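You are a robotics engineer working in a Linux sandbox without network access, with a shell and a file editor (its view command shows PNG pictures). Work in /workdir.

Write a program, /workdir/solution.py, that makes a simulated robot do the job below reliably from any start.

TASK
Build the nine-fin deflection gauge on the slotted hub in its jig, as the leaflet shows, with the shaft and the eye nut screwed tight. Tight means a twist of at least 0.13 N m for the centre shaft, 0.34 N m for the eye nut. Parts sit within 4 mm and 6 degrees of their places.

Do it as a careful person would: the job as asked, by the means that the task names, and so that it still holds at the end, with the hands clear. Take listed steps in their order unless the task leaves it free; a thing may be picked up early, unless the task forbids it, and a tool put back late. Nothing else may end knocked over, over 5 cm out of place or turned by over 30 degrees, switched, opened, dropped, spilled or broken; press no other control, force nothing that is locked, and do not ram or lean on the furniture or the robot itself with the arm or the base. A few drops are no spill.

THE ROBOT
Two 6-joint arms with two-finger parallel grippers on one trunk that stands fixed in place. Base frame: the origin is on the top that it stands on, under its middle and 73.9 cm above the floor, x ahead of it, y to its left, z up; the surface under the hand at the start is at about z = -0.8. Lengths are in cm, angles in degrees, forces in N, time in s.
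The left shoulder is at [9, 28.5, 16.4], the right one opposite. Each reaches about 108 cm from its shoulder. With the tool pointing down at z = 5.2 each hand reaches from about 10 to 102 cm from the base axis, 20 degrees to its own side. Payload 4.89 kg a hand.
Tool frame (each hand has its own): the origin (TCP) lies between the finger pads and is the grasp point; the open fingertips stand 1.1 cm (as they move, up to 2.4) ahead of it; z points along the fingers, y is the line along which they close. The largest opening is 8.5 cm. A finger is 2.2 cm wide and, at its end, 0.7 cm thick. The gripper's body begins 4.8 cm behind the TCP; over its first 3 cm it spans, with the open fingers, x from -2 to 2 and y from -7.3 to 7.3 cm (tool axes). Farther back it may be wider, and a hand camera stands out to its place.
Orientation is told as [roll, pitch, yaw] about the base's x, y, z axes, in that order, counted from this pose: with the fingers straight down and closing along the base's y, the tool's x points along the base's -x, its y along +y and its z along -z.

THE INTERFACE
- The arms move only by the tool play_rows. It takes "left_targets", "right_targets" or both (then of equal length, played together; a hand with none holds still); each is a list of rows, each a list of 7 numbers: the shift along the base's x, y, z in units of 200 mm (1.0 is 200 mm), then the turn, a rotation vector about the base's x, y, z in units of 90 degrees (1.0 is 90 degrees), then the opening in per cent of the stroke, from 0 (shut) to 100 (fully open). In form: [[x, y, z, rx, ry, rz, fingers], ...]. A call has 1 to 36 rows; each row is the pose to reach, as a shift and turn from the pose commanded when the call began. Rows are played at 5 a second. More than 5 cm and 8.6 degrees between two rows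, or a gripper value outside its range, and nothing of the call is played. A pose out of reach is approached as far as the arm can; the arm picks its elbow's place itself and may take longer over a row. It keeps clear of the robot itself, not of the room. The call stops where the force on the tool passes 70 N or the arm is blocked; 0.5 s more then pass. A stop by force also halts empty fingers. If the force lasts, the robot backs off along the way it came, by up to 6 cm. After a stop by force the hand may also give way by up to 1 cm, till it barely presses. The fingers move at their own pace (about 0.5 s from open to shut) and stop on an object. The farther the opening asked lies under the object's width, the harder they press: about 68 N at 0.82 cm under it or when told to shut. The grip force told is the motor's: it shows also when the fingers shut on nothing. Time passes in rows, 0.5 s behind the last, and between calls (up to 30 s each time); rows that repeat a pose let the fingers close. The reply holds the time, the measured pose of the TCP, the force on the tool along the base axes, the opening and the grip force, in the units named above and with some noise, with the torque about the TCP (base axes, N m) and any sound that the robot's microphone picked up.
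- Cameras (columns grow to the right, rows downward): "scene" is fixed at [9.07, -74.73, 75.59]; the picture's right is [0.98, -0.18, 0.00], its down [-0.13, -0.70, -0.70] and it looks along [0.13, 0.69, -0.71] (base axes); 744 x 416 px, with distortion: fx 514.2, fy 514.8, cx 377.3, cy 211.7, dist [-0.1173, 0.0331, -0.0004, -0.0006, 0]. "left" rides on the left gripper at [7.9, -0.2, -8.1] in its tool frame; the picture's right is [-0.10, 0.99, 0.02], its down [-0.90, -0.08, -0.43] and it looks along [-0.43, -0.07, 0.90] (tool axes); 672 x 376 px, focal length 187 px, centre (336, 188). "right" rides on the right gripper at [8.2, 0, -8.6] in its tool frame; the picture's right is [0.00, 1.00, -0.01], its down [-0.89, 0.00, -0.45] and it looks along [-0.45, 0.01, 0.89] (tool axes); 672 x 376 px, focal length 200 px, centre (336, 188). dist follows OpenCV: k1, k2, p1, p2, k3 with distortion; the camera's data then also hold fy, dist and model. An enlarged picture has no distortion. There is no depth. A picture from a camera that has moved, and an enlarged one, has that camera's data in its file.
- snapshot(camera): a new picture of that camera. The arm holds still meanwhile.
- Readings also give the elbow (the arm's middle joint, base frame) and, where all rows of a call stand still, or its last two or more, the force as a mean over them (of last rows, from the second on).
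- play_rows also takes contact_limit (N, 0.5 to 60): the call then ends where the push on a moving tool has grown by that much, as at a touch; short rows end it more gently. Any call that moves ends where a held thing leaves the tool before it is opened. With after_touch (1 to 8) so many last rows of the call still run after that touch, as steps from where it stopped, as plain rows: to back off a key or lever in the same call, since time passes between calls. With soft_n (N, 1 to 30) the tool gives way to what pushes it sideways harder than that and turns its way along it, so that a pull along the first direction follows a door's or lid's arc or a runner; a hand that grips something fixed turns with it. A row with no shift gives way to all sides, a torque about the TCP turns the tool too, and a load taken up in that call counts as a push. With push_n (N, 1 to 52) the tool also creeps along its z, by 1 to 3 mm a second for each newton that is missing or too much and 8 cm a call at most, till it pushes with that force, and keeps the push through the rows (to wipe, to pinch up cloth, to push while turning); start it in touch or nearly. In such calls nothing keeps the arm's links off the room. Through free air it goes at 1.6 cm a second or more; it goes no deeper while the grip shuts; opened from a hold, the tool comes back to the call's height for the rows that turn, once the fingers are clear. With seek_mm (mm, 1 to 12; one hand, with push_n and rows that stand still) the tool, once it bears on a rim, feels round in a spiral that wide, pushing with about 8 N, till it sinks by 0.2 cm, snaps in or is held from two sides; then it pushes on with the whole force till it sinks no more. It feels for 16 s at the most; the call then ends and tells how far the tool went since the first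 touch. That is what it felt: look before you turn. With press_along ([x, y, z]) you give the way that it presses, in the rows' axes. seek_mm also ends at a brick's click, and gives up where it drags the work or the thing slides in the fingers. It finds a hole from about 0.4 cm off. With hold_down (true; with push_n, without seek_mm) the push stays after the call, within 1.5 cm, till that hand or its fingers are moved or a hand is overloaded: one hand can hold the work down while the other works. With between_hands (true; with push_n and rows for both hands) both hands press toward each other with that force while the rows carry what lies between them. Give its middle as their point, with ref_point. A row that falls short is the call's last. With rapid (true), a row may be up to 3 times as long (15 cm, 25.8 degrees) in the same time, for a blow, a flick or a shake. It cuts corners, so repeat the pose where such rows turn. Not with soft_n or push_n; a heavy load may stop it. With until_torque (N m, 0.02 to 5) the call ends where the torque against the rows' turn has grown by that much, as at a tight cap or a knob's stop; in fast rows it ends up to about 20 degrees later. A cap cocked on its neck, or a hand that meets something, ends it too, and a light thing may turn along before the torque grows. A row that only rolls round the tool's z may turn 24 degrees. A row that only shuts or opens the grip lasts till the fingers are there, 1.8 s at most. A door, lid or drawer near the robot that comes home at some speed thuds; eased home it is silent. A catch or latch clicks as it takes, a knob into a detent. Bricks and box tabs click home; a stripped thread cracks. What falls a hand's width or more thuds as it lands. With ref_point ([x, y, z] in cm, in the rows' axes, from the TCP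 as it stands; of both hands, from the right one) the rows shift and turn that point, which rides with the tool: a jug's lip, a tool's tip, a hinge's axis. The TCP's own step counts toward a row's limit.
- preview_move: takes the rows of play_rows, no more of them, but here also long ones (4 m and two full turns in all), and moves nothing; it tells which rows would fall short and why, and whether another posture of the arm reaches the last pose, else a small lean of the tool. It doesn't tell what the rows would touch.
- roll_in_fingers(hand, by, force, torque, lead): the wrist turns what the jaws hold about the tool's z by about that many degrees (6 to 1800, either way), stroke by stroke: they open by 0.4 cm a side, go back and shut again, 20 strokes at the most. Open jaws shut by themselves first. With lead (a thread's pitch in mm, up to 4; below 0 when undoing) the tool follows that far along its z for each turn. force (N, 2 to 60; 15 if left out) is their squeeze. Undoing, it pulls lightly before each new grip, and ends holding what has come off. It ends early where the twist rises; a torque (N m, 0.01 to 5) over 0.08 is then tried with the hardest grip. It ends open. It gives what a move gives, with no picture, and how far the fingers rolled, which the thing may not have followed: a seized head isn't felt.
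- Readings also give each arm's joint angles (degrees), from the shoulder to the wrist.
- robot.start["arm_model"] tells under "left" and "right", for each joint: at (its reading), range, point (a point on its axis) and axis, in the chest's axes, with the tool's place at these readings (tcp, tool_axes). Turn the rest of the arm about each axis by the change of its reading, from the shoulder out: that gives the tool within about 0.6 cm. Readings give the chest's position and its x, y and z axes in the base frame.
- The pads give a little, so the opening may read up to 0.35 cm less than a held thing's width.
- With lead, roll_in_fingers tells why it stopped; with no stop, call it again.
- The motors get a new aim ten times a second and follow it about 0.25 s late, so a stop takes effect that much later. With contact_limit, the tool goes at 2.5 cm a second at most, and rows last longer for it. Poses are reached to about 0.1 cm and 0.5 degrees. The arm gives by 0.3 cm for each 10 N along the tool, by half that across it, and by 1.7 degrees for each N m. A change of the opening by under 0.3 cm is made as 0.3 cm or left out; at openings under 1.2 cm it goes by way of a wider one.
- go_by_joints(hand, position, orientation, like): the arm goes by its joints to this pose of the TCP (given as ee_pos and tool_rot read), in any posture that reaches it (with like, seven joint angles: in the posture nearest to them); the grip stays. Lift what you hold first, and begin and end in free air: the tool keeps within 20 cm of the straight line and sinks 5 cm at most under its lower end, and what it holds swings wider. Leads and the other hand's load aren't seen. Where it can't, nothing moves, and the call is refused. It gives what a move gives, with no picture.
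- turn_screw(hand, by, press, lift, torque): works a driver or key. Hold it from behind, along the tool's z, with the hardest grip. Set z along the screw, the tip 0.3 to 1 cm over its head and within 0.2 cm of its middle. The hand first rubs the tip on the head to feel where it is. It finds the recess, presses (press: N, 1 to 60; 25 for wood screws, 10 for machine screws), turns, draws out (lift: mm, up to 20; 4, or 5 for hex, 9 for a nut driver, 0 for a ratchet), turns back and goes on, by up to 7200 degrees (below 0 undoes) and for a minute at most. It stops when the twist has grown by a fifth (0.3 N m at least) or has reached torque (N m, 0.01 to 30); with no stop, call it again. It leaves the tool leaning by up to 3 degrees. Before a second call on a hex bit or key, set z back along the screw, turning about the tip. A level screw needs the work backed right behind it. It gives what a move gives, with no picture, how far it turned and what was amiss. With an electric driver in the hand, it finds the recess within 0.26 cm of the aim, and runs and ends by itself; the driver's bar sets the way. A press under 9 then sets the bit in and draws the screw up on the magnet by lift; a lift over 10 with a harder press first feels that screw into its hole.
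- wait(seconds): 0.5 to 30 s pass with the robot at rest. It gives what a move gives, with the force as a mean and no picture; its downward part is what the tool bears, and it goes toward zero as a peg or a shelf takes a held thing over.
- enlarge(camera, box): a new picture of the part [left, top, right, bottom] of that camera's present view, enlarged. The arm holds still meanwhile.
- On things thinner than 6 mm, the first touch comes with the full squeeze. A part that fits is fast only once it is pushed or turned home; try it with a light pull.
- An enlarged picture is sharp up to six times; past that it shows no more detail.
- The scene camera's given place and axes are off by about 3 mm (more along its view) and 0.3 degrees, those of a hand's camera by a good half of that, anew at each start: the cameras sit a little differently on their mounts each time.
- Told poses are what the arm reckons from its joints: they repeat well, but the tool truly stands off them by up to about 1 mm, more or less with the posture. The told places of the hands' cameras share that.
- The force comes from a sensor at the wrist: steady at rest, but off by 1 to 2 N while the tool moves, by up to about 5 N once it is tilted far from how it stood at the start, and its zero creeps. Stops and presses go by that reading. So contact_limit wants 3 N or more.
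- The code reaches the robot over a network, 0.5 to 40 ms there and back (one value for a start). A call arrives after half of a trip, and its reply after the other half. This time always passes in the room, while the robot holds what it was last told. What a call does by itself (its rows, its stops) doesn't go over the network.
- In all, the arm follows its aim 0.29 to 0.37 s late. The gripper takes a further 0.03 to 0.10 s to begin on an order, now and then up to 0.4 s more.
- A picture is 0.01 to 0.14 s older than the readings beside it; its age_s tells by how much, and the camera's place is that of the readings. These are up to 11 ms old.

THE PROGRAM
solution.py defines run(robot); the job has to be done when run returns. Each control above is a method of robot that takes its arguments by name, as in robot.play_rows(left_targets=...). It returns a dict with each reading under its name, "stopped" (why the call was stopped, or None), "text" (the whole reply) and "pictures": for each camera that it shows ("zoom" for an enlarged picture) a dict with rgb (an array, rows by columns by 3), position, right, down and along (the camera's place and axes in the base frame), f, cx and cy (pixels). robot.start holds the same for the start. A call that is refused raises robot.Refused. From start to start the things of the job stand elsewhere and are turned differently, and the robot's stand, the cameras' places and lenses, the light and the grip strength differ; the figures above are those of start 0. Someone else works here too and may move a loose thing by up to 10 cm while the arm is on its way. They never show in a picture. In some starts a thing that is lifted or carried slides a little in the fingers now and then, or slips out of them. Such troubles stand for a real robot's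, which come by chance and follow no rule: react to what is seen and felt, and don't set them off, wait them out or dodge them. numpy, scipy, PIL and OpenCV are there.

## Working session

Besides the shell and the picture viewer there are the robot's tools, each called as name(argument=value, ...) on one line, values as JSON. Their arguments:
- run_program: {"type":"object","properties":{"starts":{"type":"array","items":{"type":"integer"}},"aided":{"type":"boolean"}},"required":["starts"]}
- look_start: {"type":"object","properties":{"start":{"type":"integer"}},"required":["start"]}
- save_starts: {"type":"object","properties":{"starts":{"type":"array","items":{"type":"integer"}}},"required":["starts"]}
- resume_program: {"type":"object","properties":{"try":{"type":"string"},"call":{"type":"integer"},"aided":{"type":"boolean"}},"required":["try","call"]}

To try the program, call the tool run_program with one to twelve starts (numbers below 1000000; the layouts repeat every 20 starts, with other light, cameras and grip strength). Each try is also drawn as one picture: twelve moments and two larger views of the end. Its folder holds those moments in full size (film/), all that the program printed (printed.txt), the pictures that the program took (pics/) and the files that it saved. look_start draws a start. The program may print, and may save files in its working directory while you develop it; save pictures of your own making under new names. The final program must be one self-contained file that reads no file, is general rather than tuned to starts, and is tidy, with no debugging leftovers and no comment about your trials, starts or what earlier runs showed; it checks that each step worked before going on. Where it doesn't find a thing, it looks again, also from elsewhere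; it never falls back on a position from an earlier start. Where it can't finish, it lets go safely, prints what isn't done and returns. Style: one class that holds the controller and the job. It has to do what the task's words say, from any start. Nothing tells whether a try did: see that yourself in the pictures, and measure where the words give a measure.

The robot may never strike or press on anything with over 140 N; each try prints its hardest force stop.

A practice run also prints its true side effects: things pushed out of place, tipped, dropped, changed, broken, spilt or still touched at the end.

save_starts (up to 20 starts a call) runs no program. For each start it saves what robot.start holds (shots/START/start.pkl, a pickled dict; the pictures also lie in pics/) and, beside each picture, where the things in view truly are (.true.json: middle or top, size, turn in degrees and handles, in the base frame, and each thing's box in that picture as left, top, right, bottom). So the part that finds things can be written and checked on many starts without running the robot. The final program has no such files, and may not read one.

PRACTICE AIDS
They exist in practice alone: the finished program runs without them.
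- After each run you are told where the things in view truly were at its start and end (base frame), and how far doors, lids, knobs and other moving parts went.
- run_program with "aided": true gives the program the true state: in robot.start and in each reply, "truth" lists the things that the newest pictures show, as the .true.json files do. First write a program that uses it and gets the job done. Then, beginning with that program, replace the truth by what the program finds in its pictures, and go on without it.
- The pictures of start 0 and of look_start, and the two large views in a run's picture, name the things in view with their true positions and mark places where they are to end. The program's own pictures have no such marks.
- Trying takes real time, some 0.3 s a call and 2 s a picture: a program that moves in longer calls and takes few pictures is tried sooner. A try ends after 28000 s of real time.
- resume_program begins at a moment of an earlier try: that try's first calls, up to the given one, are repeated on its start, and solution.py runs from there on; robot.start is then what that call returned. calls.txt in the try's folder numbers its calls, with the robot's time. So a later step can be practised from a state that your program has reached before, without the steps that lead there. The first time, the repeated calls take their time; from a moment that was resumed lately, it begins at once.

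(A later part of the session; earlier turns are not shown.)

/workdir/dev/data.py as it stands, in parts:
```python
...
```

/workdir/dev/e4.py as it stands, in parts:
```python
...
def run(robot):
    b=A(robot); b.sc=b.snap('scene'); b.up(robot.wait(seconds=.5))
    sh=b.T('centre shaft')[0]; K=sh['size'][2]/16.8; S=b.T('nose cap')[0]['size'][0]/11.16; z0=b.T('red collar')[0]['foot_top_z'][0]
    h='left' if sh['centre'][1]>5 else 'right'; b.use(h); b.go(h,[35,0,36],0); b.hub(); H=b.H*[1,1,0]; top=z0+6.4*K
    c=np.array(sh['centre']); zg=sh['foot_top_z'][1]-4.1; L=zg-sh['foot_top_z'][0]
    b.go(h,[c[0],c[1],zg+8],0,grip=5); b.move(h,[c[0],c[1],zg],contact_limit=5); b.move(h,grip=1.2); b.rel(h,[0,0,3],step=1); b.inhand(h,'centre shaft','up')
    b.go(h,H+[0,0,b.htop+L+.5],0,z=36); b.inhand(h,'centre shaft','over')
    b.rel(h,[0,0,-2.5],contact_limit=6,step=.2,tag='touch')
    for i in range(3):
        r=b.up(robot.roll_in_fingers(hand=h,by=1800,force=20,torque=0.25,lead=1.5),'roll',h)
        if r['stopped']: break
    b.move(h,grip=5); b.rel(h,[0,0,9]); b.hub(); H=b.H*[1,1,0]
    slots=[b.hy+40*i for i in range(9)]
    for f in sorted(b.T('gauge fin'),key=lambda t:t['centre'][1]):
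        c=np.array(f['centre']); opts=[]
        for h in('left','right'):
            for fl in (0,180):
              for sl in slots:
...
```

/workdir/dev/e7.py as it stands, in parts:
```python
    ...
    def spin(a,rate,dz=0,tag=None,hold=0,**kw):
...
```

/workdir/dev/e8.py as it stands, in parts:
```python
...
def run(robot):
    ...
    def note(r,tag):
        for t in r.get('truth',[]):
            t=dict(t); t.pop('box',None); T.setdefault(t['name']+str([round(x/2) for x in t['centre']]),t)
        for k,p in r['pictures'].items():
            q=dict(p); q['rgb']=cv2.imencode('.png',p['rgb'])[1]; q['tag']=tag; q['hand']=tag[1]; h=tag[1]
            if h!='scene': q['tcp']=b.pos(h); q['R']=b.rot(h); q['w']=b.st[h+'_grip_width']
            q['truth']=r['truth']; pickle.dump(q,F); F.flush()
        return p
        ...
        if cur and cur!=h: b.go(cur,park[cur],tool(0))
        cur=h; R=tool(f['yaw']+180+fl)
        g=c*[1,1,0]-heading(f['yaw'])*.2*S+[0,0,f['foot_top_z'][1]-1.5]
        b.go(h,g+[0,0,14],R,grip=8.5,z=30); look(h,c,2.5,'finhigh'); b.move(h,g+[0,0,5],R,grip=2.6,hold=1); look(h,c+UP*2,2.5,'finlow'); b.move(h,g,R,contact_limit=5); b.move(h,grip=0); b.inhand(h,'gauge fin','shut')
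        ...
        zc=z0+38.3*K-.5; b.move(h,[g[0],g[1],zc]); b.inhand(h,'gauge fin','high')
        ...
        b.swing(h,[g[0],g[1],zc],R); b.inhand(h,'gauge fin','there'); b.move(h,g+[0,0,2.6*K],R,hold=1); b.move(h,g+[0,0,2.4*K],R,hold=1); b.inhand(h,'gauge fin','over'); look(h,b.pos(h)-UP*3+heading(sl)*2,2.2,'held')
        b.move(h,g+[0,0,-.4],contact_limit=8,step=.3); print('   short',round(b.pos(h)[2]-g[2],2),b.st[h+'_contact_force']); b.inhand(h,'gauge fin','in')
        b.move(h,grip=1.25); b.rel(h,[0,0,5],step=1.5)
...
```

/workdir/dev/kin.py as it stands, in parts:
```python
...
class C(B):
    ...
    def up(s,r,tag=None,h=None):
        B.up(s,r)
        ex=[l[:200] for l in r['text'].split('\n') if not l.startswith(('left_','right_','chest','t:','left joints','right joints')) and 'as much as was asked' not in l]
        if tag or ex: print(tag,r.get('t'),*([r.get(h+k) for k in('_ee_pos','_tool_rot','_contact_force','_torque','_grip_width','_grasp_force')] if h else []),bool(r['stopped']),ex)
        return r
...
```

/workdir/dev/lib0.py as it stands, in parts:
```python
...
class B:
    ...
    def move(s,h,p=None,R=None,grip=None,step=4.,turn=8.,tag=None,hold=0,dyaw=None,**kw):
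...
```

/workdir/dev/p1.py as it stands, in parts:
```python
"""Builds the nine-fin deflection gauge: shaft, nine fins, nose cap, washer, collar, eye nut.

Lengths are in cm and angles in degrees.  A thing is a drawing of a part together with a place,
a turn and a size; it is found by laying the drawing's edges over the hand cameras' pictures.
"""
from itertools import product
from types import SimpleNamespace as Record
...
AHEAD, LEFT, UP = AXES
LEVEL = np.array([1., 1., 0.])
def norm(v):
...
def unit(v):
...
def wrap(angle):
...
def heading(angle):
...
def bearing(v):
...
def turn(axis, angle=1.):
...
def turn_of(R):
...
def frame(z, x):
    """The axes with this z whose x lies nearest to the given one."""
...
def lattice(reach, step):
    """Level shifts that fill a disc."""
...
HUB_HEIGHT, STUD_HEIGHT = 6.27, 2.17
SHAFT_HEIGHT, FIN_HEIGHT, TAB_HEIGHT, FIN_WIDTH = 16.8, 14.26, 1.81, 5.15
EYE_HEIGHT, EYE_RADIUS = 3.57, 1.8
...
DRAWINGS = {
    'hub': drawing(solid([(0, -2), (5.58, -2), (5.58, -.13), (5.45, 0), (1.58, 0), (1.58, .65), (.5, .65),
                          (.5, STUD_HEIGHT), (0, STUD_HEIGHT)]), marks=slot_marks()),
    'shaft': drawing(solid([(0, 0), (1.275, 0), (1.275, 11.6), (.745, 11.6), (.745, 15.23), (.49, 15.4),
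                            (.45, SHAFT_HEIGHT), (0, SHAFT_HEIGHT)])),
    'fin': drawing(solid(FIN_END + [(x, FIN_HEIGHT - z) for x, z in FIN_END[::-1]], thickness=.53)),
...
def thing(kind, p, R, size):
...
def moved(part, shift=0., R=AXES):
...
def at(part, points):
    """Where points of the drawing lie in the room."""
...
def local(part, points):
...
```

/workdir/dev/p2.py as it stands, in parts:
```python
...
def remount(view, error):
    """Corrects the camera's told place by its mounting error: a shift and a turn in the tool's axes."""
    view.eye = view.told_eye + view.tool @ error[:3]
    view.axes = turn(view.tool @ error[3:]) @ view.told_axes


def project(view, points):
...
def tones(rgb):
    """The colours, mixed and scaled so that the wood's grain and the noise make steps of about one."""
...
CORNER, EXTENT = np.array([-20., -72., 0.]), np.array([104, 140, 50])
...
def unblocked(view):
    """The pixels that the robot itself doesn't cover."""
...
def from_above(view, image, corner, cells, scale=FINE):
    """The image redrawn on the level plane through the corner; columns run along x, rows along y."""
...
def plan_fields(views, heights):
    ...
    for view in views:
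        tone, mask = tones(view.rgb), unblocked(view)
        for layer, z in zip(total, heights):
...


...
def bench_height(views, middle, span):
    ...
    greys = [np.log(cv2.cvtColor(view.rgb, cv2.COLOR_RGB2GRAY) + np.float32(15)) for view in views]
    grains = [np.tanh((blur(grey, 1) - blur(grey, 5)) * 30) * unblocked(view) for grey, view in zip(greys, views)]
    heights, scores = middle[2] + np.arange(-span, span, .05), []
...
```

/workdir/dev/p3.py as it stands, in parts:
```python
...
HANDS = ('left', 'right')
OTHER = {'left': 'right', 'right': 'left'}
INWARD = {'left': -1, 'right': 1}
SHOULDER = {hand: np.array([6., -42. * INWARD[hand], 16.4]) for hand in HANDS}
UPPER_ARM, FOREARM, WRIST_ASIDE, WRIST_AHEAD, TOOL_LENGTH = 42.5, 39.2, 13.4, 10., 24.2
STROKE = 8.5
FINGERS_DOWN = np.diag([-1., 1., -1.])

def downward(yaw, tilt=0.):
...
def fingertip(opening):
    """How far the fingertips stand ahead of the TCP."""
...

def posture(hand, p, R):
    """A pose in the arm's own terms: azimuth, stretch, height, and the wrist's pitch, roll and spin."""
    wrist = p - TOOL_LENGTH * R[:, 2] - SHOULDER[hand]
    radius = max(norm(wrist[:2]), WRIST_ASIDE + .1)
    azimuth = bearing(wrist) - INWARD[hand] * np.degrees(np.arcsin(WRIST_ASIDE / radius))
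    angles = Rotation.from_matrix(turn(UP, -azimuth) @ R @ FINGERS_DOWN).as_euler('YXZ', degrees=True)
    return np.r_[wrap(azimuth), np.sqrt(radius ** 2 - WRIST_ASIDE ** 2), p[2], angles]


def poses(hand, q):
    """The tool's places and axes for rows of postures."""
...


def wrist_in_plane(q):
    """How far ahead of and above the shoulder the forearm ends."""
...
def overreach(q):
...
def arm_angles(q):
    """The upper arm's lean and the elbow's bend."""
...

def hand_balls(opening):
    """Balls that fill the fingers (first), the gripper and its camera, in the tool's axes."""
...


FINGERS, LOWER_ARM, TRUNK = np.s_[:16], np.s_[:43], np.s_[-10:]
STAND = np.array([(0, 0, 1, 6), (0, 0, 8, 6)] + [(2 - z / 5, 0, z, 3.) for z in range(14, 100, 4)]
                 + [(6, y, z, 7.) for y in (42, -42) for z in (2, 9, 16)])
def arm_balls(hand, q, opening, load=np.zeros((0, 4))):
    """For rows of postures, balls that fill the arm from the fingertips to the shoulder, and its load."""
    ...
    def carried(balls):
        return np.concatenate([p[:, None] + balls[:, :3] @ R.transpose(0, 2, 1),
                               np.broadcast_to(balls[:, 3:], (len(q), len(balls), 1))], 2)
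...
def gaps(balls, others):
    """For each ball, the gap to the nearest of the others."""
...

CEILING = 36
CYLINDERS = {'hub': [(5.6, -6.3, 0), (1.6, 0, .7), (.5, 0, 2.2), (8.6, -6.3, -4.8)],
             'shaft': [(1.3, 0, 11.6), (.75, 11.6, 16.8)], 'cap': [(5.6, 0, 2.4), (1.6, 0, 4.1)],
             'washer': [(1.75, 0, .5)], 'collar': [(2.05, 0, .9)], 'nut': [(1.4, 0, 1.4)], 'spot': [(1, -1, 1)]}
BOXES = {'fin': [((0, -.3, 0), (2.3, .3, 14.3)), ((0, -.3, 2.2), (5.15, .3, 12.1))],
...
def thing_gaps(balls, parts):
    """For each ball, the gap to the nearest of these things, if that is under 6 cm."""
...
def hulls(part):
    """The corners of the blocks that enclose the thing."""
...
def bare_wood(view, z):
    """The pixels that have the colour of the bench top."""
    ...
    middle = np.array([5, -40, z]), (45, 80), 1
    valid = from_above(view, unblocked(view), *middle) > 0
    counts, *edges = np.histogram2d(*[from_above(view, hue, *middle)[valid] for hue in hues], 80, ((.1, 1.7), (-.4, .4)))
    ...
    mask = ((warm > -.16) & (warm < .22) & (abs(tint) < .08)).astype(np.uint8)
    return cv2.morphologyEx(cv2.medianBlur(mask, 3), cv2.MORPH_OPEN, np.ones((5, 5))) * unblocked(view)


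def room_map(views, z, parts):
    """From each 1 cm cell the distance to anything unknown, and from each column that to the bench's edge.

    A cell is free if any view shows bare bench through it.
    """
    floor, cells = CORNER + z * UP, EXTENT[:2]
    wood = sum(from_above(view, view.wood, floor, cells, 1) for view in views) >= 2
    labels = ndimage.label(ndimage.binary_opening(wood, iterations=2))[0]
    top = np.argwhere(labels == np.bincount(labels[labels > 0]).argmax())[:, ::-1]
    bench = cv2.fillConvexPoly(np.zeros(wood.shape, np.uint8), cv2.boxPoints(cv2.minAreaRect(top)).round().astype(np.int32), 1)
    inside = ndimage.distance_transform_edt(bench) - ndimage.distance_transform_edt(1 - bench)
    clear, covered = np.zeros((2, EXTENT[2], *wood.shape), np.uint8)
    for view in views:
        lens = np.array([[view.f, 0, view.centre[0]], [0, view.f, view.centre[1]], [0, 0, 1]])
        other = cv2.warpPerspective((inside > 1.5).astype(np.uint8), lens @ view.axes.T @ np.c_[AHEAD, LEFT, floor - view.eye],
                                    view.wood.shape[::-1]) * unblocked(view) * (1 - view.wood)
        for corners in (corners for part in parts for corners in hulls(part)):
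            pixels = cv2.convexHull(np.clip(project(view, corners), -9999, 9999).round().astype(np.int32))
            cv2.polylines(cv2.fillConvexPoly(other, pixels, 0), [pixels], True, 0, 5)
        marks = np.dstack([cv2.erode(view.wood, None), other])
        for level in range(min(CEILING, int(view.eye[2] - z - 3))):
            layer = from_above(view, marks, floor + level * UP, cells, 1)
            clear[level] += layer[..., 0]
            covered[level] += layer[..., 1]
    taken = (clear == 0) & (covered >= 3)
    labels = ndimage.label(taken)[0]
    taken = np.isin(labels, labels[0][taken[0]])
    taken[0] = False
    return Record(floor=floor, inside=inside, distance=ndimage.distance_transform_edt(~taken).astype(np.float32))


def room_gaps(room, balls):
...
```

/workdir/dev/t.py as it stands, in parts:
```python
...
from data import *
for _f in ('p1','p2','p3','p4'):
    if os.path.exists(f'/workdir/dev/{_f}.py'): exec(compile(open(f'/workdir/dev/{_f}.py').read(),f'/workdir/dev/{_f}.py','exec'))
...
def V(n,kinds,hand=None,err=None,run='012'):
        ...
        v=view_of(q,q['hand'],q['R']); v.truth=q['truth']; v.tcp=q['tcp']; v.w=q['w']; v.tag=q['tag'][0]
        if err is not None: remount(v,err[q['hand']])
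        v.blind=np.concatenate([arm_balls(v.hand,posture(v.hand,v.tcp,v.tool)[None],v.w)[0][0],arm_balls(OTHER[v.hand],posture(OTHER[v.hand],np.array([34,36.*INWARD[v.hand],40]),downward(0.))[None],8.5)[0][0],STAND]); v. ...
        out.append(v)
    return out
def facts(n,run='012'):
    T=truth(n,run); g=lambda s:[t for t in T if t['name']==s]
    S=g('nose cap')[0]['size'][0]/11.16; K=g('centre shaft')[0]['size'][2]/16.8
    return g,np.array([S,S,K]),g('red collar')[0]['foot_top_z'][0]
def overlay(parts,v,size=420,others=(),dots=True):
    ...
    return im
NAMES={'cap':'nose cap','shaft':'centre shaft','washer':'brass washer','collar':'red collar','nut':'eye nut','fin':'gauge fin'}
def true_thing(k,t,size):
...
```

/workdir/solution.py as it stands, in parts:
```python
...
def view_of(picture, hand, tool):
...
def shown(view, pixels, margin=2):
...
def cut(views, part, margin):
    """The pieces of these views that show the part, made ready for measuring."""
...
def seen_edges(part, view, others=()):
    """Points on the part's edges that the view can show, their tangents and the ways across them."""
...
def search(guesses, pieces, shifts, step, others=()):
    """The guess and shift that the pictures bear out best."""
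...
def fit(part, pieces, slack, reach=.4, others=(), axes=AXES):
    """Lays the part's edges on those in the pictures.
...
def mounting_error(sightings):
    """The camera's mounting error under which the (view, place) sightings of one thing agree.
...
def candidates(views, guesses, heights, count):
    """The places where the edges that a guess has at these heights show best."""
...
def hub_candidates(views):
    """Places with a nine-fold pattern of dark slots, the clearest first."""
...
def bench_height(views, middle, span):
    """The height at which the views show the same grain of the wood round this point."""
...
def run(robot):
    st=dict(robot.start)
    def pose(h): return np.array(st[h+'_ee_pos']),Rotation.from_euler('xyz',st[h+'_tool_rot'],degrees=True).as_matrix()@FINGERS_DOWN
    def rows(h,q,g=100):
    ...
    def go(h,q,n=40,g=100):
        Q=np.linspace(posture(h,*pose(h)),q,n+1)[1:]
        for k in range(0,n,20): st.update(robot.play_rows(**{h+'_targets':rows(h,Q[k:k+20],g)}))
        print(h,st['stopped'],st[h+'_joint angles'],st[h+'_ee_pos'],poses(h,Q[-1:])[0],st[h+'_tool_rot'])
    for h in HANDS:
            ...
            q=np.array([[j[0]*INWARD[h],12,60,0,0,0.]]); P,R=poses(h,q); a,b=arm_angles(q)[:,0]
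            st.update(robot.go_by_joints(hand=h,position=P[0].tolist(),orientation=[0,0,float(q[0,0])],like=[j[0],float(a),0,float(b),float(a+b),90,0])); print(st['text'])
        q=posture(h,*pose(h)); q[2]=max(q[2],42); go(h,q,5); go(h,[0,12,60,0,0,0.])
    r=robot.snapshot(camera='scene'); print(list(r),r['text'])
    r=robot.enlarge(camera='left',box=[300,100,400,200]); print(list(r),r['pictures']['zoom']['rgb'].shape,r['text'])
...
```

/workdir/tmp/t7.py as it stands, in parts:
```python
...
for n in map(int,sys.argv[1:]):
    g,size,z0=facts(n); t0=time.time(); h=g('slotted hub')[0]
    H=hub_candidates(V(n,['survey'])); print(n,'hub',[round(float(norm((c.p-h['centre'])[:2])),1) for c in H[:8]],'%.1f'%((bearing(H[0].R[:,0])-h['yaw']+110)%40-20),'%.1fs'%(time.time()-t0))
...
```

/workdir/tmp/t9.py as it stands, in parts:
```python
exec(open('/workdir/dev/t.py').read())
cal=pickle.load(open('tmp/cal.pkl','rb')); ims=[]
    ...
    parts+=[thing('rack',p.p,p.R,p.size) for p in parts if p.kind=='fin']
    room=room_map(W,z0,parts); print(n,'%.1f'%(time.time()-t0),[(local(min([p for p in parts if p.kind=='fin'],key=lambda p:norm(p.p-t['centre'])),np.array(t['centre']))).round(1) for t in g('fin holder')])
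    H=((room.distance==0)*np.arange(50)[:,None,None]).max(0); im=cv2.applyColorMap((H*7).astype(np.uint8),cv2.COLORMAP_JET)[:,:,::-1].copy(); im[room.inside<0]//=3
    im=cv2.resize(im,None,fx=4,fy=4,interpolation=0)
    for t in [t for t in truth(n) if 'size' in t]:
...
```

```bash
cd /workdir && python - <<'E'
import re
s=open('dev/p3.py').read()
a=s.index('def room_map'); s=s[:a]+'''def room_map(views, z, parts):
    """From each 1 cm cell the distance to anything unknown, below zero inside it.

    Something stands wherever the views show neither bare wood nor a known thing, and it is taken
    to reach up as far as no view sees the wood through it.
    """
    floor, cells = CORNER + z * UP, EXTENT[:2]
    clear, covered = np.zeros(EXTENT[::-1], np.uint8), np.zeros(cells[::-1], np.uint8)
    for view in views:
        other = view.unblocked * (1 - view.wood)
        for corners in (corners for part in parts for corners in hulls(part)):
            pixels = cv2.convexHull(np.clip(project(view, corners), -9999, 9999).round().astype(np.int32))
            cv2.polylines(cv2.fillConvexPoly(other, pixels, 0), [pixels], True, 0, 5)
        covered += from_above(view, other, floor, cells, 1)
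        for level in range(min(CEILING, int(view.eye[2] - z - 3))):
            clear[level] += from_above(view, view.wood, floor + level * UP, cells, 1)
    x, y = np.meshgrid(*(CORNER[i] + np.arange(cells[i]) for i in (0, 1)))
    foot = (covered >= 3 + 3 * clear[0].astype(int)) & (x > np.where(abs(y) > 30, 18, 8))
    foot = ndimage.binary_opening(foot, np.ones((3, 3)))
    near, taken = ndimage.binary_dilation(foot, iterations=2), np.zeros(clear.shape, bool)
    taken[0] = foot
    for level in range(1, CEILING):
        taken[level] = ndimage.binary_dilation(taken[level - 1]) & (near if level < 22 else foot) & (clear[level] == 0)
    distance = ndimage.distance_transform_edt(~taken) - ndimage.distance_transform_edt(taken)
    return Record(floor=floor, distance=distance.astype(np.float32))


def room_gaps(room, balls):
    cell = np.moveaxis(balls[..., 2::-1] - room.floor[::-1], -1, 0)
    return ndimage.map_coordinates(room.distance, cell, order=1, mode='nearest') - balls[..., 3]
'''
s=s.replace("from_above(view, unblocked(view), *middle)","from_above(view, view.unblocked, *middle)").replace("np.ones((5, 5))) * unblocked(view)","np.ones((5, 5))) * view.unblocked")
a=s.index('def posture'); b=s.index('def poses')
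s=s[:a]+'''def posture(hand, p, R):
    """Poses in the arm's own terms: azimuth, stretch, height, and the wrist's pitch, roll and spin."""
    wrist = p - TOOL_LENGTH * R[..., 2] - SHOULDER[hand]
    radius = np.maximum(norm(wrist[..., :2]), WRIST_ASIDE + .1)
    azimuth = bearing(wrist) - INWARD[hand] * np.degrees(np.arcsin(WRIST_ASIDE / radius))
    angles = Rotation.from_matrix(turn(UP, -azimuth) @ R @ FINGERS_DOWN).as_euler('YXZ', degrees=True)
    return np.stack([wrap(azimuth), np.sqrt(radius ** 2 - WRIST_ASIDE ** 2), p[..., 2], *angles.T], -1)


'''+s[b:]
a=s.index('def hand_balls')
s=s[:a]+'''def between(hand, start, end):
    """Rows of postures within reach from the start to the end, the last one twice."""
    def rows(count):
        q = np.linspace(start, end, count + 1)
        q[:, 1] -= overreach(q)
        return q
    p, R = poses(hand, rows(20))
    longest = max(norm(np.diff(p, axis=0)).max() / ROW_SHIFT, norm(turn_of(R[1:] @ R[:-1].mT)).max() / ROW_TURN)
    q = rows(int(20 * longest) + 1)
    return np.r_[q[1:], q[-1:]]


'''+s[a:]
s=s.replace("STROKE = 8.5\n","STROKE, ROW_SHIFT, ROW_TURN = 8.5, 4.4, 7.8\n").replace("R.transpose(0, 2, 1)","R.mT")
s=s.replace("FINGERS, LOWER_ARM, TRUNK = np.s_[:16], np.s_[:43], np.s_[-10:]","FINGERS, HAND, LOWER_ARM, TRUNK = np.s_[:, :16], np.s_[:, :37], np.s_[:, :43], np.s_[:, 43:]")
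s=s.replace(", 'spot': [(1, -1, 1)]}","}")
open('dev/p3.py','w').write(s)
s=open('dev/p2.py').read()
s=s.replace('''    """Corrects the camera's told place by its mounting error: a shift and a turn in the tool's axes."""
    view.eye = view.told_eye + view.tool @ error[:3]
    view.axes = turn(view.tool @ error[3:]) @ view.told_axes''','''    """Corrects the camera's told place by a shift and a turn in the tool's axes and a shift of the arm."""
    view.eye = view.told_eye + view.tool @ error[:3] + error[6:]
    view.axes = turn(view.tool @ error[3:6]) @ view.told_axes''')
s=s.replace("tones(view.rgb), unblocked(view)","tones(view.rgb), view.unblocked").replace("* unblocked(view) for grey","* view.unblocked for grey")
open('dev/p2.py','w').write(s)
s=open('dev/t.py').read()
s=s.replace("remount(v,err[q['hand']])","remount(v,np.r_[err[q['hand']],0,0,0])").replace("        out.append(v)","        v.unblocked=unblocked(v); out.append(v)").replace("('p1','p2','p3','p4')","('p1','p2','p3','p4','p5')")
open('dev/t.py','w').write(s)
s=open('tmp/t9.py').read().replace("; im[room.inside<0]//=3","").replace("room.distance==0","room.distance<0").replace("fx=4,fy=4","fx=3,fy=3").replace("*4)","*3)").replace(",[(local(min([p for p in parts if p.kind=='fin'],key=lambda p:norm(p.p-t['centre'])),np.array(t['centre']))).round(1) for t in g('fin holder')]","")
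open('tmp/t9.py','w').write(s)
E
export OMP_NUM_THREADS=1; python tmp/t9.py | tr '\n' ' '
```

```text
100 0.2 101 0.2 102 0.2 103 0.2 104 0.2 106 0.2 107 0.2 108 0.2 109 0.2 
```

View /workdir/tmp/a.png

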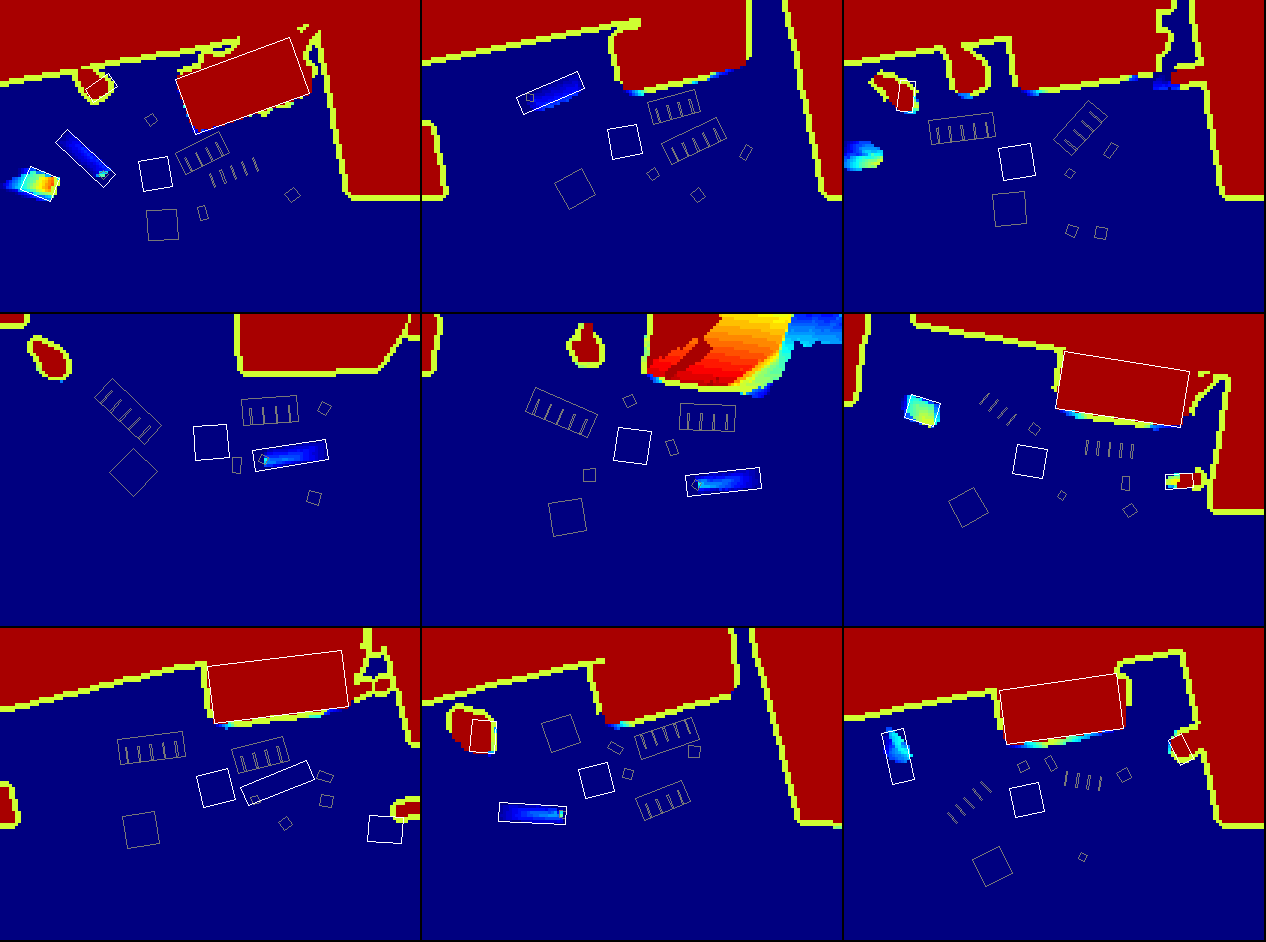

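```bash
cd /workdir && python - <<'E'
s=open('dev/p3.py').read()
s=s.replace("(x > np.where(abs(y) > 30, 18, 8))","(x > np.where(abs(abs(y) - 42) < 11, 17, 8))").replace("ndimage.binary_dilation(foot, iterations=2)","ndimage.binary_dilation(foot)").replace("CEILING = 36","CEILING = 34")
open('dev/p3.py','w').write(s)
E
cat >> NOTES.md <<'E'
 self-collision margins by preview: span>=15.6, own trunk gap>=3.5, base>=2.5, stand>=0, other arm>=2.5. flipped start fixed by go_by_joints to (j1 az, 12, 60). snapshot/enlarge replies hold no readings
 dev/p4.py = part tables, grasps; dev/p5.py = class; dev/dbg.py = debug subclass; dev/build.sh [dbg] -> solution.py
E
cat > dev/p4.py <<'E'
# ---------------------------------------------------------------- how the parts rest and are held

# name, seat on the hub, depth of the fit, likeness beyond doubt
PARTS = {kind: Record(name=name, seat=np.array(seat), depth=depth, plain=plain) for kind, name, seat, depth, plain in (
    ('shaft', 'centre shaft', (0, 0, 1.3), .85, .4),
    ('fin', 'fin', (2.16, 0, -TAB_HEIGHT), TAB_HEIGHT, .4),
    ('cap', 'nose cap', (0, 0, 10.75), 6.7, .4),
    ('washer', 'brass washer', (0, 0, 14.85), 2.6, .58),
    ('collar', 'red collar', (0, 0, 15.35), 2.1, .58),
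    ('nut', 'eye nut', (0, 0, 16.75), .75, .55))}
ORDER = ['shaft'] + 9 * ['fin'] + ['cap', 'washer', 'collar', 'nut']

# where the fingertips go and how wide the part is there
STANDING = {'shaft': ((0, 0, 11.9), 1.49), 'fin': ((2.37, 0, 10.6), .53), 'cap': ((0, 0, 2.5), 3.2),
            'washer': ((0, 0, 0), 3.44), 'collar': ((0, 0, .05), 4.1), 'nut': ((0, 0, 2.4), .97)}
LYING = {'shaft': ((0, 0, 5.5), 2.55), 'fin': ((FIN_WIDTH / 2, 0, FIN_HEIGHT / 2), FIN_WIDTH),
         'nut': ((0, 0, EYE_HEIGHT), 4.57)}
BOARD_HEIGHT, RACK_FLOOR, RACK_HEIGHT = 1.15, .75, 2.6


def middle_of(part):
    return at(part, DRAWINGS[part.kind].box.mean(0))


def radius_of(part):
    return norm(np.ptp(DRAWINGS[part.kind].box, axis=0) * part.size) / 2


def top_of(part):
    return at(part, DRAWINGS[part.kind].box)[:, 2].max()


def lies(part):
    return part.kind in LYING and part.R[2, 2] < .8


def end_for_end(fin):
    return thing('fin', at(fin, FIN_HEIGHT * UP), fin.R * (1, -1, -1), fin.size)


def attitudes(kind, size, bench):
    """Sets of guesses at how the part rests, the likeliest first, each with the heights of its clearest edges."""
    wide, _, tall = size

    def standing(foot, edges, step=360):
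        z = bench + foot * tall
        return [thing(kind, z * UP, R, size) for R in turn(UP, np.arange(0., 360, step))], z + np.array(edges) * tall

    def lying(height, rise, edge, step):
        axes = heading(np.arange(0., 360, step)) + np.tan(np.radians(rise)) * UP
        return [thing(kind, (bench + height) * UP, frame(z, np.cross(UP, z)), size) for z in axes], [bench + edge]

    if kind == 'fin':
        return [standing(RACK_FLOOR, (FIN_HEIGHT - TAB_HEIGHT, FIN_HEIGHT), 7.5), lying(.27 * wide, 0, .4, 4)]
    if kind == 'shaft':
        return [standing(foot, (11.6, 15.3, SHAFT_HEIGHT)) for foot in (BOARD_HEIGHT, 0)] + [lying(1.28 * wide, 0, 1.2, 4)]
    if kind == 'nut':
        return [lying(1.35 * wide, -11.5, .8, 15), lying(1.25 * wide + BOARD_HEIGHT * tall, -25, 1.1, 15),
                lying(1.37 * wide, 5, 1.5, 15), standing(0, (1.4, EYE_HEIGHT + EYE_RADIUS), 15)]
    edges = {'cap': (1.85, 4.1), 'washer': (.4,), 'collar': (.7,)}[kind]
    return [standing(foot, edges) for foot in (0, BOARD_HEIGHT, RACK_HEIGHT, HUB_HEIGHT + 13.15)]


def nearest_pieces(views, part, margin, count=8):
    middle = middle_of(part)
    showing = [view for view in views if shown(view, project(view, middle), -60)]
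    return cut(sorted(showing, key=lambda view: norm(view.eye - middle))[:count], part, margin)


def overlaps(part, others):
    core = at(part, STANDING[part.kind][0]) if part.kind == 'fin' else middle_of(part)
    if part.kind == 'nut':
        core = at(part, EYE_HEIGHT * UP)
    return thing_gaps(np.r_[core, 0], others) < (1 if part.kind == 'fin' and not lies(part) else 0)


def detect(views, kind, count, size, bench, known):
    """Up to so many parts of this kind that the views show beside the known things."""
    scored = []
    for guesses, heights in attitudes(kind, size, bench):
        for guess in candidates(views, guesses, heights, 6 + 2 * ORDER.count(kind)):
            if not overlaps(guess, known):
                pieces = nearest_pieces(views, guess, .5)
                part = fit(guess, pieces, [.5, .5, .2, 0, 0, 5 * (kind in LYING)], .3)
                scored.append((likeness(part, pieces)[0], part))
        found, sure = [], 0
        for score, part in sorted(scored, key=lambda pair: -pair[0]):
            if score > .6 * PARTS[kind].plain and len(found) < count and not overlaps(part, found):
                found.append(part)
                sure += score > PARTS[kind].plain
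        if sure == count:
            break
    return found


def measure(part, views, others, reach):
    """The part where these close views show it, and its likeness there."""
    pieces = cut(views, part, reach)
    others = [other for other in others if norm(middle_of(other) - middle_of(part)) < 16]
    spin = 5 * (lies(part) or part.kind in ('fin', 'nut'))
    upright = thing(part.kind, part.p, frame(UP, part.R[:, 0]), part.size)
    start = search([part], pieces, lattice(reach, .12), .12, others)
    free = fit(start, pieces, [.5, .5, .3, 4, 4, spin], .35, others)
    score = likeness(free, pieces, others=others)[0]
    if free.R[2, 2] > .99:
        upright = moved(upright, middle_of(free) - middle_of(upright))
        upright = fit(upright, pieces, [.5, .5, .3, 0, 0, spin], .25, others)
        if (plumb := likeness(upright, pieces, others=others)[0]) > score - .04:
            return upright, plumb
    return free, score


def holding(part, spot, R, depth=0., floor=-99.):
    """The grasp that puts the fingertips this far below a spot of the part, but not below the floor."""
    point, width = at(part, spot[0]), spot[1] * part.size[0]
    lean = R[2, 0] if lies(part) and spot is LYING[part.kind] else R[:, 0] @ part.R[:, 2]
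    tips = point + np.clip(4 * lean, -.7, .7) * R[:, 0] + (.4 * abs(lean) - depth) * UP
    tips[2] = max(tips[2], floor + 1.1 * abs(R[2, 0]) + (width / 2 + .7) * abs(R[2, 1]))
    return Record(p=tips - fingertip(width) * R[:, 2], R=R, width=width, opening=width + 1.9)


def grasps(part, bench):
    """The ways to take the part from where it rests, each with its own awkwardness."""
    if lies(part):
        spot, depth = LYING[part.kind], 1.2
        across = unit(np.cross(UP, part.R[:, 2])) if part.kind == 'shaft' else part.R[:, 0]
        across = unit(across * LEVEL) if abs(across[2]) < .1 else across
        back = unit(UP - across * across[2])
        ahead = np.cross(across, back) * -np.sign(np.cross(across, back) @ part.R[:, 2])
        yaws = {'nut': {0: 0, 18: .3, -18: .3, 180: 2}, 'shaft': {0: 0, 180: 2}, 'fin': {0: 0, 180: 0}}[part.kind]
    else:
        spot, depth, back, ahead = STANDING[part.kind], 0, part.R[:, 2], part.R[:, 0]
        yaws = {0: 0, 180: .3} if part.kind in ('fin', 'nut') else dict.fromkeys(range(0, 360, 20), 0)
    ways = []
    for yaw, tilt in product(yaws, (0, 10, -10, 20, -20, 30, -30)):
        way = holding(part, spot, turn(back, yaw) @ frame(-back, ahead) @ turn(LEFT, tilt), depth, bench)
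        way.back, way.cost = back, yaws[yaw] + (abs(tilt) / 30) ** 1.5
        if lies(part) and part.kind != 'fin':
            way.cost += 6 * max(-way.R[:, 2] @ part.R[:, 2], 0)
        ways.append(way)
    return ways


def in_tool(part, p, R):
    return thing(part.kind, (part.p - p) @ R, R.T @ part.R, part.size)


def carrying(load, goal):
    """The tool's pose that brings its load to the goal."""
    R = goal.R @ load.R.T
    return goal.p - R @ load.p, R


def load_balls(load, sag):
    """Balls in the tool's axes that fill the load, also where it would be after sliding this far."""
    rows = {'fin': [(x, 0, z, 1) for x in (1, 4.2) for z in (1 + .6 * (x - 1), 5, 7, 9)],
            'shaft': [(0, 0, z, 1.4) for z in range(1, 12, 2)], 'nut': [(0, 0, 1, 1.6), (0, 0, EYE_HEIGHT, 2.3)],
            'cap': [(*(4.3 * heading(a) + 1.2 * UP), 1.4) for a in np.arange(12) * 30.]}.get(load.kind, [(0, 0, 1, 2)])
    balls = np.c_[at(load, np.array(rows)[:, :3]), np.array(rows)[:, 3]]
    return np.r_[balls, balls + (0, 0, sag, 0)]


E
cat > dev/p5.py <<'E'
# ---------------------------------------------------------------- the controller and the job

PARKED = np.array([0., 12, 60, 0, 0, 0])
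SURVEY = ((0, 22), (0, 34), (25, 44), (42, 52), (62, 40), (25, 26))
CALIBRATION = ((-135, 20, 0), (-45, 20, 0), (45, 20, 0), (135, 20, 0), (90, 38, 0), (90, 27, 22), (-90, 27, 22), (-90, 38, 0))
NO_BALLS = np.zeros((0, 4))
SHAFT_TORQUE, NUT_TORQUE, THREAD_LEAD = .25, .6, .15
ATTEMPTS = 7


class GaugeBuilder:
    """A step that fails raises RuntimeError and is tried again; LookupError ends the job."""

    def __init__(self, robot):
        self.robot, self.now = robot, dict(robot.start)
        self.opening = dict.fromkeys(HANDS, STROKE)
        self.load = dict.fromkeys(HANDS)
        self.error = {hand: np.zeros(9) for hand in HANDS}
        self.camera = {}
        for hand in HANDS:
            p, R = self.pose(hand)
            camera = self.camera[hand] = view_of(robot.start['pictures'][hand], hand, R)
            camera.eye, camera.axes = (camera.eye - p) @ R, R.T @ camera.axes
        self.bench, self.size = -.5, np.ones(3)
        self.built, self.loose, self.racks, self.phantoms = [], [], [], []
        self.overviews, self.failed_grasps = [], []
        self.room = room_map([], self.bench, [])
        self.origin = self.missed_at = None

    # ------------------------------------------------------------ readings and plain moves

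    def call(self, control, **arguments):
        reply = getattr(self.robot, control)(**arguments)
        self.now.update(reply)
        for hand in HANDS:
            if self.load[hand] and self.width(hand) < .2:
                self.missed_at, self.load[hand] = self.pose(hand)[0], None
                raise RuntimeError('it slipped out of the fingers')
        return reply

    def pose(self, hand):
        R = Rotation.from_euler('xyz', self.now[hand + '_tool_rot'], degrees=True).as_matrix() @ FINGERS_DOWN
        return self.now[hand + '_ee_pos'] + self.error[hand][6:], R

    def posture(self, hand):
        return posture(hand, *self.pose(hand))

    def width(self, hand):
        return self.now[hand + '_grip_width']

    def held(self, hand):
        (p, R), load = self.pose(hand), self.load[hand]
        return thing(load.kind, p + R @ load.p, R @ load.R, load.size)

    def force_at_rest(self, hand):
        return np.array(self.call('wait', seconds=.5)[hand + '_contact_force'])

    def play(self, hand, places, turns, **options):
        """Moves the tool through these poses; tells why it stopped short, if it did."""
        while len(places):
            p, R = self.pose(hand)
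            swings = turn_of(turns[:36] @ R.T)
            count = np.r_[norm(swings) > 150, True].argmax()
            rows = np.c_[(places[:count] - p) / 20, swings[:count] / 90, np.full(count, 100 * self.opening[hand] / STROKE)]
            if stopped := self.call('play_rows', **{hand + '_targets': rows.tolist()}, **options)['stopped']:
                return stopped
            if norm(self.pose(hand)[0] - places[count - 1]) > .7:
                raise RuntimeError("the arm didn't get there")
            places, turns = places[count:], turns[count:]
        return None

    def glide(self, hand, p, R=None, pace=ROW_SHIFT, **options):
        """A straight move."""
        start, axes = self.pose(hand)
        swing = np.zeros(3) if R is None else turn_of(R @ axes.T)
        count = int(max(norm(p - start) / pace, norm(swing) / ROW_TURN)) + 1
        share = np.arange(1, count + 1) / count
        return self.play(hand, start + np.outer(share, p - start), turn(swing, share) @ axes, **options)

    def shift(self, hand, step, **options):
        return self.glide(hand, self.pose(hand)[0] + step, **options)

    def roll(self, hand, angle, pace=24., sink=0., **options):
        """Turns the tool clockwise about its own axis."""
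        p, R = self.pose(hand)
        count = int(np.ceil(abs(angle) / pace + .01))
        share = np.arange(1, count + 1) / count
        return self.play(hand, p + np.outer(share, sink * R[:, 2]), R @ turn(UP, share * angle), **options)

    def grip(self, hand, opening):
        self.opening[hand] = min(opening, STROKE)
        self.shift(hand, 0.)

    # ------------------------------------------------------------ keeping clear

    def crowding(self, hand, q, opening, load=NO_BALLS, spare=None, beside=None, finger_room=.5):
        """For rows of postures, how near the arm comes to anything: 0 is well clear, 1 about touching."""
        arm, load = arm_balls(hand, q, opening, load)
        if beside is None:
            beside = arm_balls(OTHER[hand], PARKED[None], STROKE)[0][0]
        balls = np.concatenate([arm, load], 1)
        gap = thing_gaps(balls, [part for part in self.built + self.loose + self.racks if part is not spare])
        above = balls[..., 2] - balls[..., 3] - self.bench
        above[FINGERS] += 1
        gap = np.minimum(np.minimum(gap, above), gaps(balls, beside) - 2)
        gap[LOWER_ARM] = np.minimum(gap[LOWER_ARM], gaps(arm[LOWER_ARM], STAND))
        own = norm(arm[HAND][:, :, None, :3] - arm[TRUNK][:, None, -10:, :3]) - arm[TRUNK][:, None, -10:, 3]
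        gap[HAND] = np.minimum(gap[HAND], own.min(2) - arm[HAND][..., 3] - 2.5)
        wanted = np.full(gap.shape, 2.)
        wanted[FINGERS] = finger_room
        known = np.clip(1 - gap / wanted, 0, 1) ** 2 + 6 * np.maximum(-gap, 0)
        unknown = np.maximum(2.5 - room_gaps(self.room, balls), 0) ** 1.5 / 8
        beyond = (overreach(q) > .01) | (np.hypot(*wrist_in_plane(q)) < 15.8) | (abs(q[:, 5]) > 171) | (abs(q[:, 4]) > 62)
        return known.max(1) + unknown.max(1) + 50 * beyond

    def approach_cost(self, hand, p, R, opening, rises=(0, 4, 9, 15), **options):
        """For each pose, the crowding on coming straight down to it."""
        q = posture(hand, p, R)[:, None] + np.outer(rises, (0, 0, 1, 0, 0, 0))
        return self.crowding(hand, q.reshape(-1, 6), opening, **options).reshape(len(p), -1).max(1)

    def arm(self, hand):
        return arm_balls(hand, self.posture(hand)[None], self.width(hand))[0][0]

    def travel(self, hand, goal):
        """Goes to a posture: up, across at the lowest clear height, and down."""
        start = self.posture(hand)
        load = load_balls(self.load[hand], 2.) if self.load[hand] else NO_BALLS
        opening, beside = max(self.width(hand), self.opening[hand]), self.arm(OTHER[hand])
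        lowest = max(start[2], goal[2])
        levels = [(start[2], goal[2]), (max(start[2], 40), max(goal[2], 40))] * (lowest > 45 or not self.load[hand])
        options = []
        for rank, heights in enumerate(levels[:1] + levels[1:] * (lowest > 45) + [(z, z) for z in np.arange(lowest, 62, 2.5)]):
            ends = np.array([start, goal])
            ends[:, 2] = heights
            across = between(hand, *ends)
            crowding = self.crowding(hand, across, opening, load, beside=beside, finger_room=2).max()
            options.append((crowding + .01 * rank, ends, across))
            if crowding < .01:
                break
        _, ends, across = min(options, key=lambda option: option[0])
        legs = ([between(hand, start, ends[0])] * (ends[0, 2] > start[2] + .01) + [across]
                + [between(hand, ends[1], goal)] * (ends[1, 2] > goal[2] + .01))
        if self.play(hand, *poses(hand, np.concatenate(legs))):
            raise RuntimeError('the arm was stopped on its way')

    def go(self, hand, p, R):
        self.travel(hand, posture(hand, p, R))

    def park(self, hand):
        if abs(self.posture(hand) - PARKED).max() > 2:
            self.travel(hand, PARKED)

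    def make_ready(self):
        """Lifts both hands, brings a backward-reaching arm round, and parks them."""
        for hand in HANDS:
            self.shift(hand, max(43 - self.pose(hand)[0][2], 0) * UP)
        for hand in sorted(HANDS, key=lambda hand: self.posture(hand)[0] * INWARD[hand]):
            first = self.now[hand + '_joint angles'][0]
            q = np.r_[first * INWARD[hand], PARKED[1:]][None]
            if abs(wrap(q[0, 0] - self.posture(hand)[0])) > 10:
                lean, bend = arm_angles(q)[:, 0].tolist()
                self.call('go_by_joints', hand=hand, position=poses(hand, q)[0][0].tolist(),
                          orientation=[0, 0, first * INWARD[hand]], like=[first, lean, 0, bend, lean + bend, 90, 0])
            self.park(hand)

    # ------------------------------------------------------------ looking

    def picture(self, hand, box=None):
        if box is None:
            picture = self.call('snapshot', camera=hand)['pictures'][hand]
        else:
            picture = self.call('enlarge', camera=hand, box=[float(edge) for edge in box])['pictures']['zoom']
        view = view_of(picture, hand, self.pose(hand)[1])
        remount(view, self.error[hand])
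        balls = np.concatenate([self.arm('left'), self.arm('right'), STAND])
        view.blind = balls[norm(balls[:, :3] - view.eye) > balls[:, 3] + 1]
        view.unblocked = unblocked(view)
        return view

    def zoom(self, hand, points, margin):
        """An enlarged picture that shows these points and this much round them."""
        camera, (p, R) = self.camera[hand], self.pose(hand)
        points, full = (points - p) @ R, np.array(camera.rgb.shape[1::-1])
        pixels, spare = project(camera, points), margin * camera.f / norm(points - camera.eye)[:, None]
        low, high = (pixels - spare).min(0), (pixels + spare).max(0)
        half = full / 2 * np.clip(((high - low) / full).max(), 1 / 6, 1 / 1.5)
        centre = np.clip((low + high) / 2, half, full - half)
        return self.picture(hand, np.r_[centre - half, centre + half])

    def look_at(self, hand, part, margin=2.):
        return self.zoom(hand, at(part, DRAWINGS[part.kind].box), margin)

    def overview(self, hand):
        view = self.picture(hand)
        view.wood = bare_wood(view, self.bench)
        self.overviews.append(view)

    def map_room(self):
        self.room = room_map(self.overviews, self.bench, self.built + self.loose + self.racks)

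    def survey(self, yaw=0.):
        """Views of the whole bench from high above."""
        views, self.overviews = [], []
        for hand in HANDS:
            self.park(OTHER[hand])
            self.opening[hand] = STROKE
            for azimuth, stretch in SURVEY:
                self.travel(hand, np.array([azimuth * INWARD[hand], stretch, 40, 0, 0, (yaw - azimuth) * INWARD[hand]]))
                self.overview(hand)
                views += [self.picture(hand, (207, top, 465, top + 144)) for top in (0, 90)]
        return views

    def stand_off(self, hand, point, sights, nearest=14., spare=None):
        """Brings the camera where it sees the point from another side than along these sight lines."""
        self.park(OTHER[hand])
        now, options = self.posture(hand), []
        R = np.array([downward(yaw, tilt) for yaw in np.arange(0., 360, 30) for tilt in (0., 14.)])
        for distance in nearest + np.array([0, 7, 14, 22]):
            p = point - distance * R[:, :, 2]
            q, line = posture(hand, p, R), self.camera[hand].eye - distance * UP
            beam = np.c_[distance * UP + np.outer(np.arange(5, 20, 2), unit(line)), np.zeros(8)]
            cost = (2 * self.crowding(hand, q, STROKE, finger_room=2) + distance / 80 + abs(q[:, 5] - now[5]) / 900
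                    + np.minimum(self.crowding(hand, q, STROKE, beam, spare), 1) / 2)
            for sight in sights:
                cost += np.exp(-(norm(R @ unit(line) - unit(sight)) / .4) ** 2)
            options.append((cost.min(), q[cost.argmin()]))
        self.opening[hand] = STROKE
        self.travel(hand, min(options, key=lambda option: option[0])[1])

    def calibrate(self, hand, hub):
        """Learns how this hand's camera sits from all-round views of the hub; gives the hub and the views."""
        self.park(OTHER[hand])
        azimuth, views = posture(hand, hub.p, FINGERS_DOWN)[0], []
        for yaw, distance, tilt in CALIBRATION:
            R = downward(azimuth + yaw, tilt)
            self.go(hand, hub.p - distance * R[:, 2], R)
            views.append(self.zoom(hand, hub.p[None], 7))
        pieces, shifts = cut(views, hub, 1), lattice(1.2, .1)
        alone = [fit(search([hub], [piece], shifts, .1), [piece], [1, 1, 1, 0, 0, 5], .3) for piece in pieces]
        sightings = [(piece, seen.p) for piece, seen in zip(pieces, alone) if likeness(seen, [piece])[0] > .5]
        if len(sightings) < 5:
            raise RuntimeError("that isn't the hub")
        self.error[hand][:6] += mounting_error(sightings)
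        for view in pieces + views:
            remount(view, self.error[hand])
        guesses = [moved(hub, z * UP) for z in (-.8, -.4, 0, .4, .8)]
        return fit(search(guesses, pieces[:4], shifts, .1), pieces[:4], [1, 1, 1, 0, 0, 5, .05]), views

    def find_hub(self):
        """Finds the hub, and by it the cameras' errors, the bench's height and the parts' size."""
        for yaw in (0., 70., -50.):
            views = self.survey(yaw)
            self.map_room()
            for guess in hub_candidates(views)[:1]:
                pieces = nearest_pieces(views, guess, 2, 6)
                guesses = [thing('hub', guess.p + z * UP, guess.R, (wide, wide, 1))
                           for z in np.arange(-1.5, 1.6, .5) for wide in (.86, .92, .98, 1.04)]
                hub = fit(search(guesses, pieces, lattice(1.4, .2), .2), pieces, [1, 1, 1, 0, 0, 5, .05])
                try:
                    (right, close), (left, _) = (self.calibrate(hand, hub) for hand in HANDS[::-1])
                except RuntimeError:
                    continue
                hub = thing('hub', (left.p + right.p) / 2, right.R, (left.size + right.size) / 2)
                hub.size[2] = (right.p[2] - bench_height(close, right.p - HUB_HEIGHT * UP, 1.6)) / HUB_HEIGHT
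                self.error['left'][6:], self.error['right'][6:] = hub.p - left.p, hub.p - right.p
                self.built, self.size, self.bench = [hub], hub.size, hub.p[2] - HUB_HEIGHT * hub.size[2]
                for view in views + self.overviews:
                    remount(view, self.error[view.hand])
                return views
        raise LookupError("the slotted hub isn't to be seen")

    def lacking(self, kind):
        return ORDER.count(kind) - sum(part.kind == kind for part in self.built + self.loose)

    def take_stock(self, views):
        """Looks in these views for every part whose place isn't known."""
        for kind in ('cap', 'collar', 'washer', 'shaft', 'fin', 'nut'):
            if self.lacking(kind):
                known = self.built + self.loose + [part for part in self.phantoms if part.kind == kind]
                for part in detect(views, kind, self.lacking(kind), self.size, self.bench, known):
                    self.loose.append(part)
                    if kind == 'fin' and not lies(part):
                        self.racks.append(thing('rack', part.p, part.R, part.size))

    def nearer_hand(self, point):
        return min(HANDS, key=lambda hand: abs(norm((point - SHOULDER[hand]) * LEVEL) - 42))

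    def look_round(self, place):
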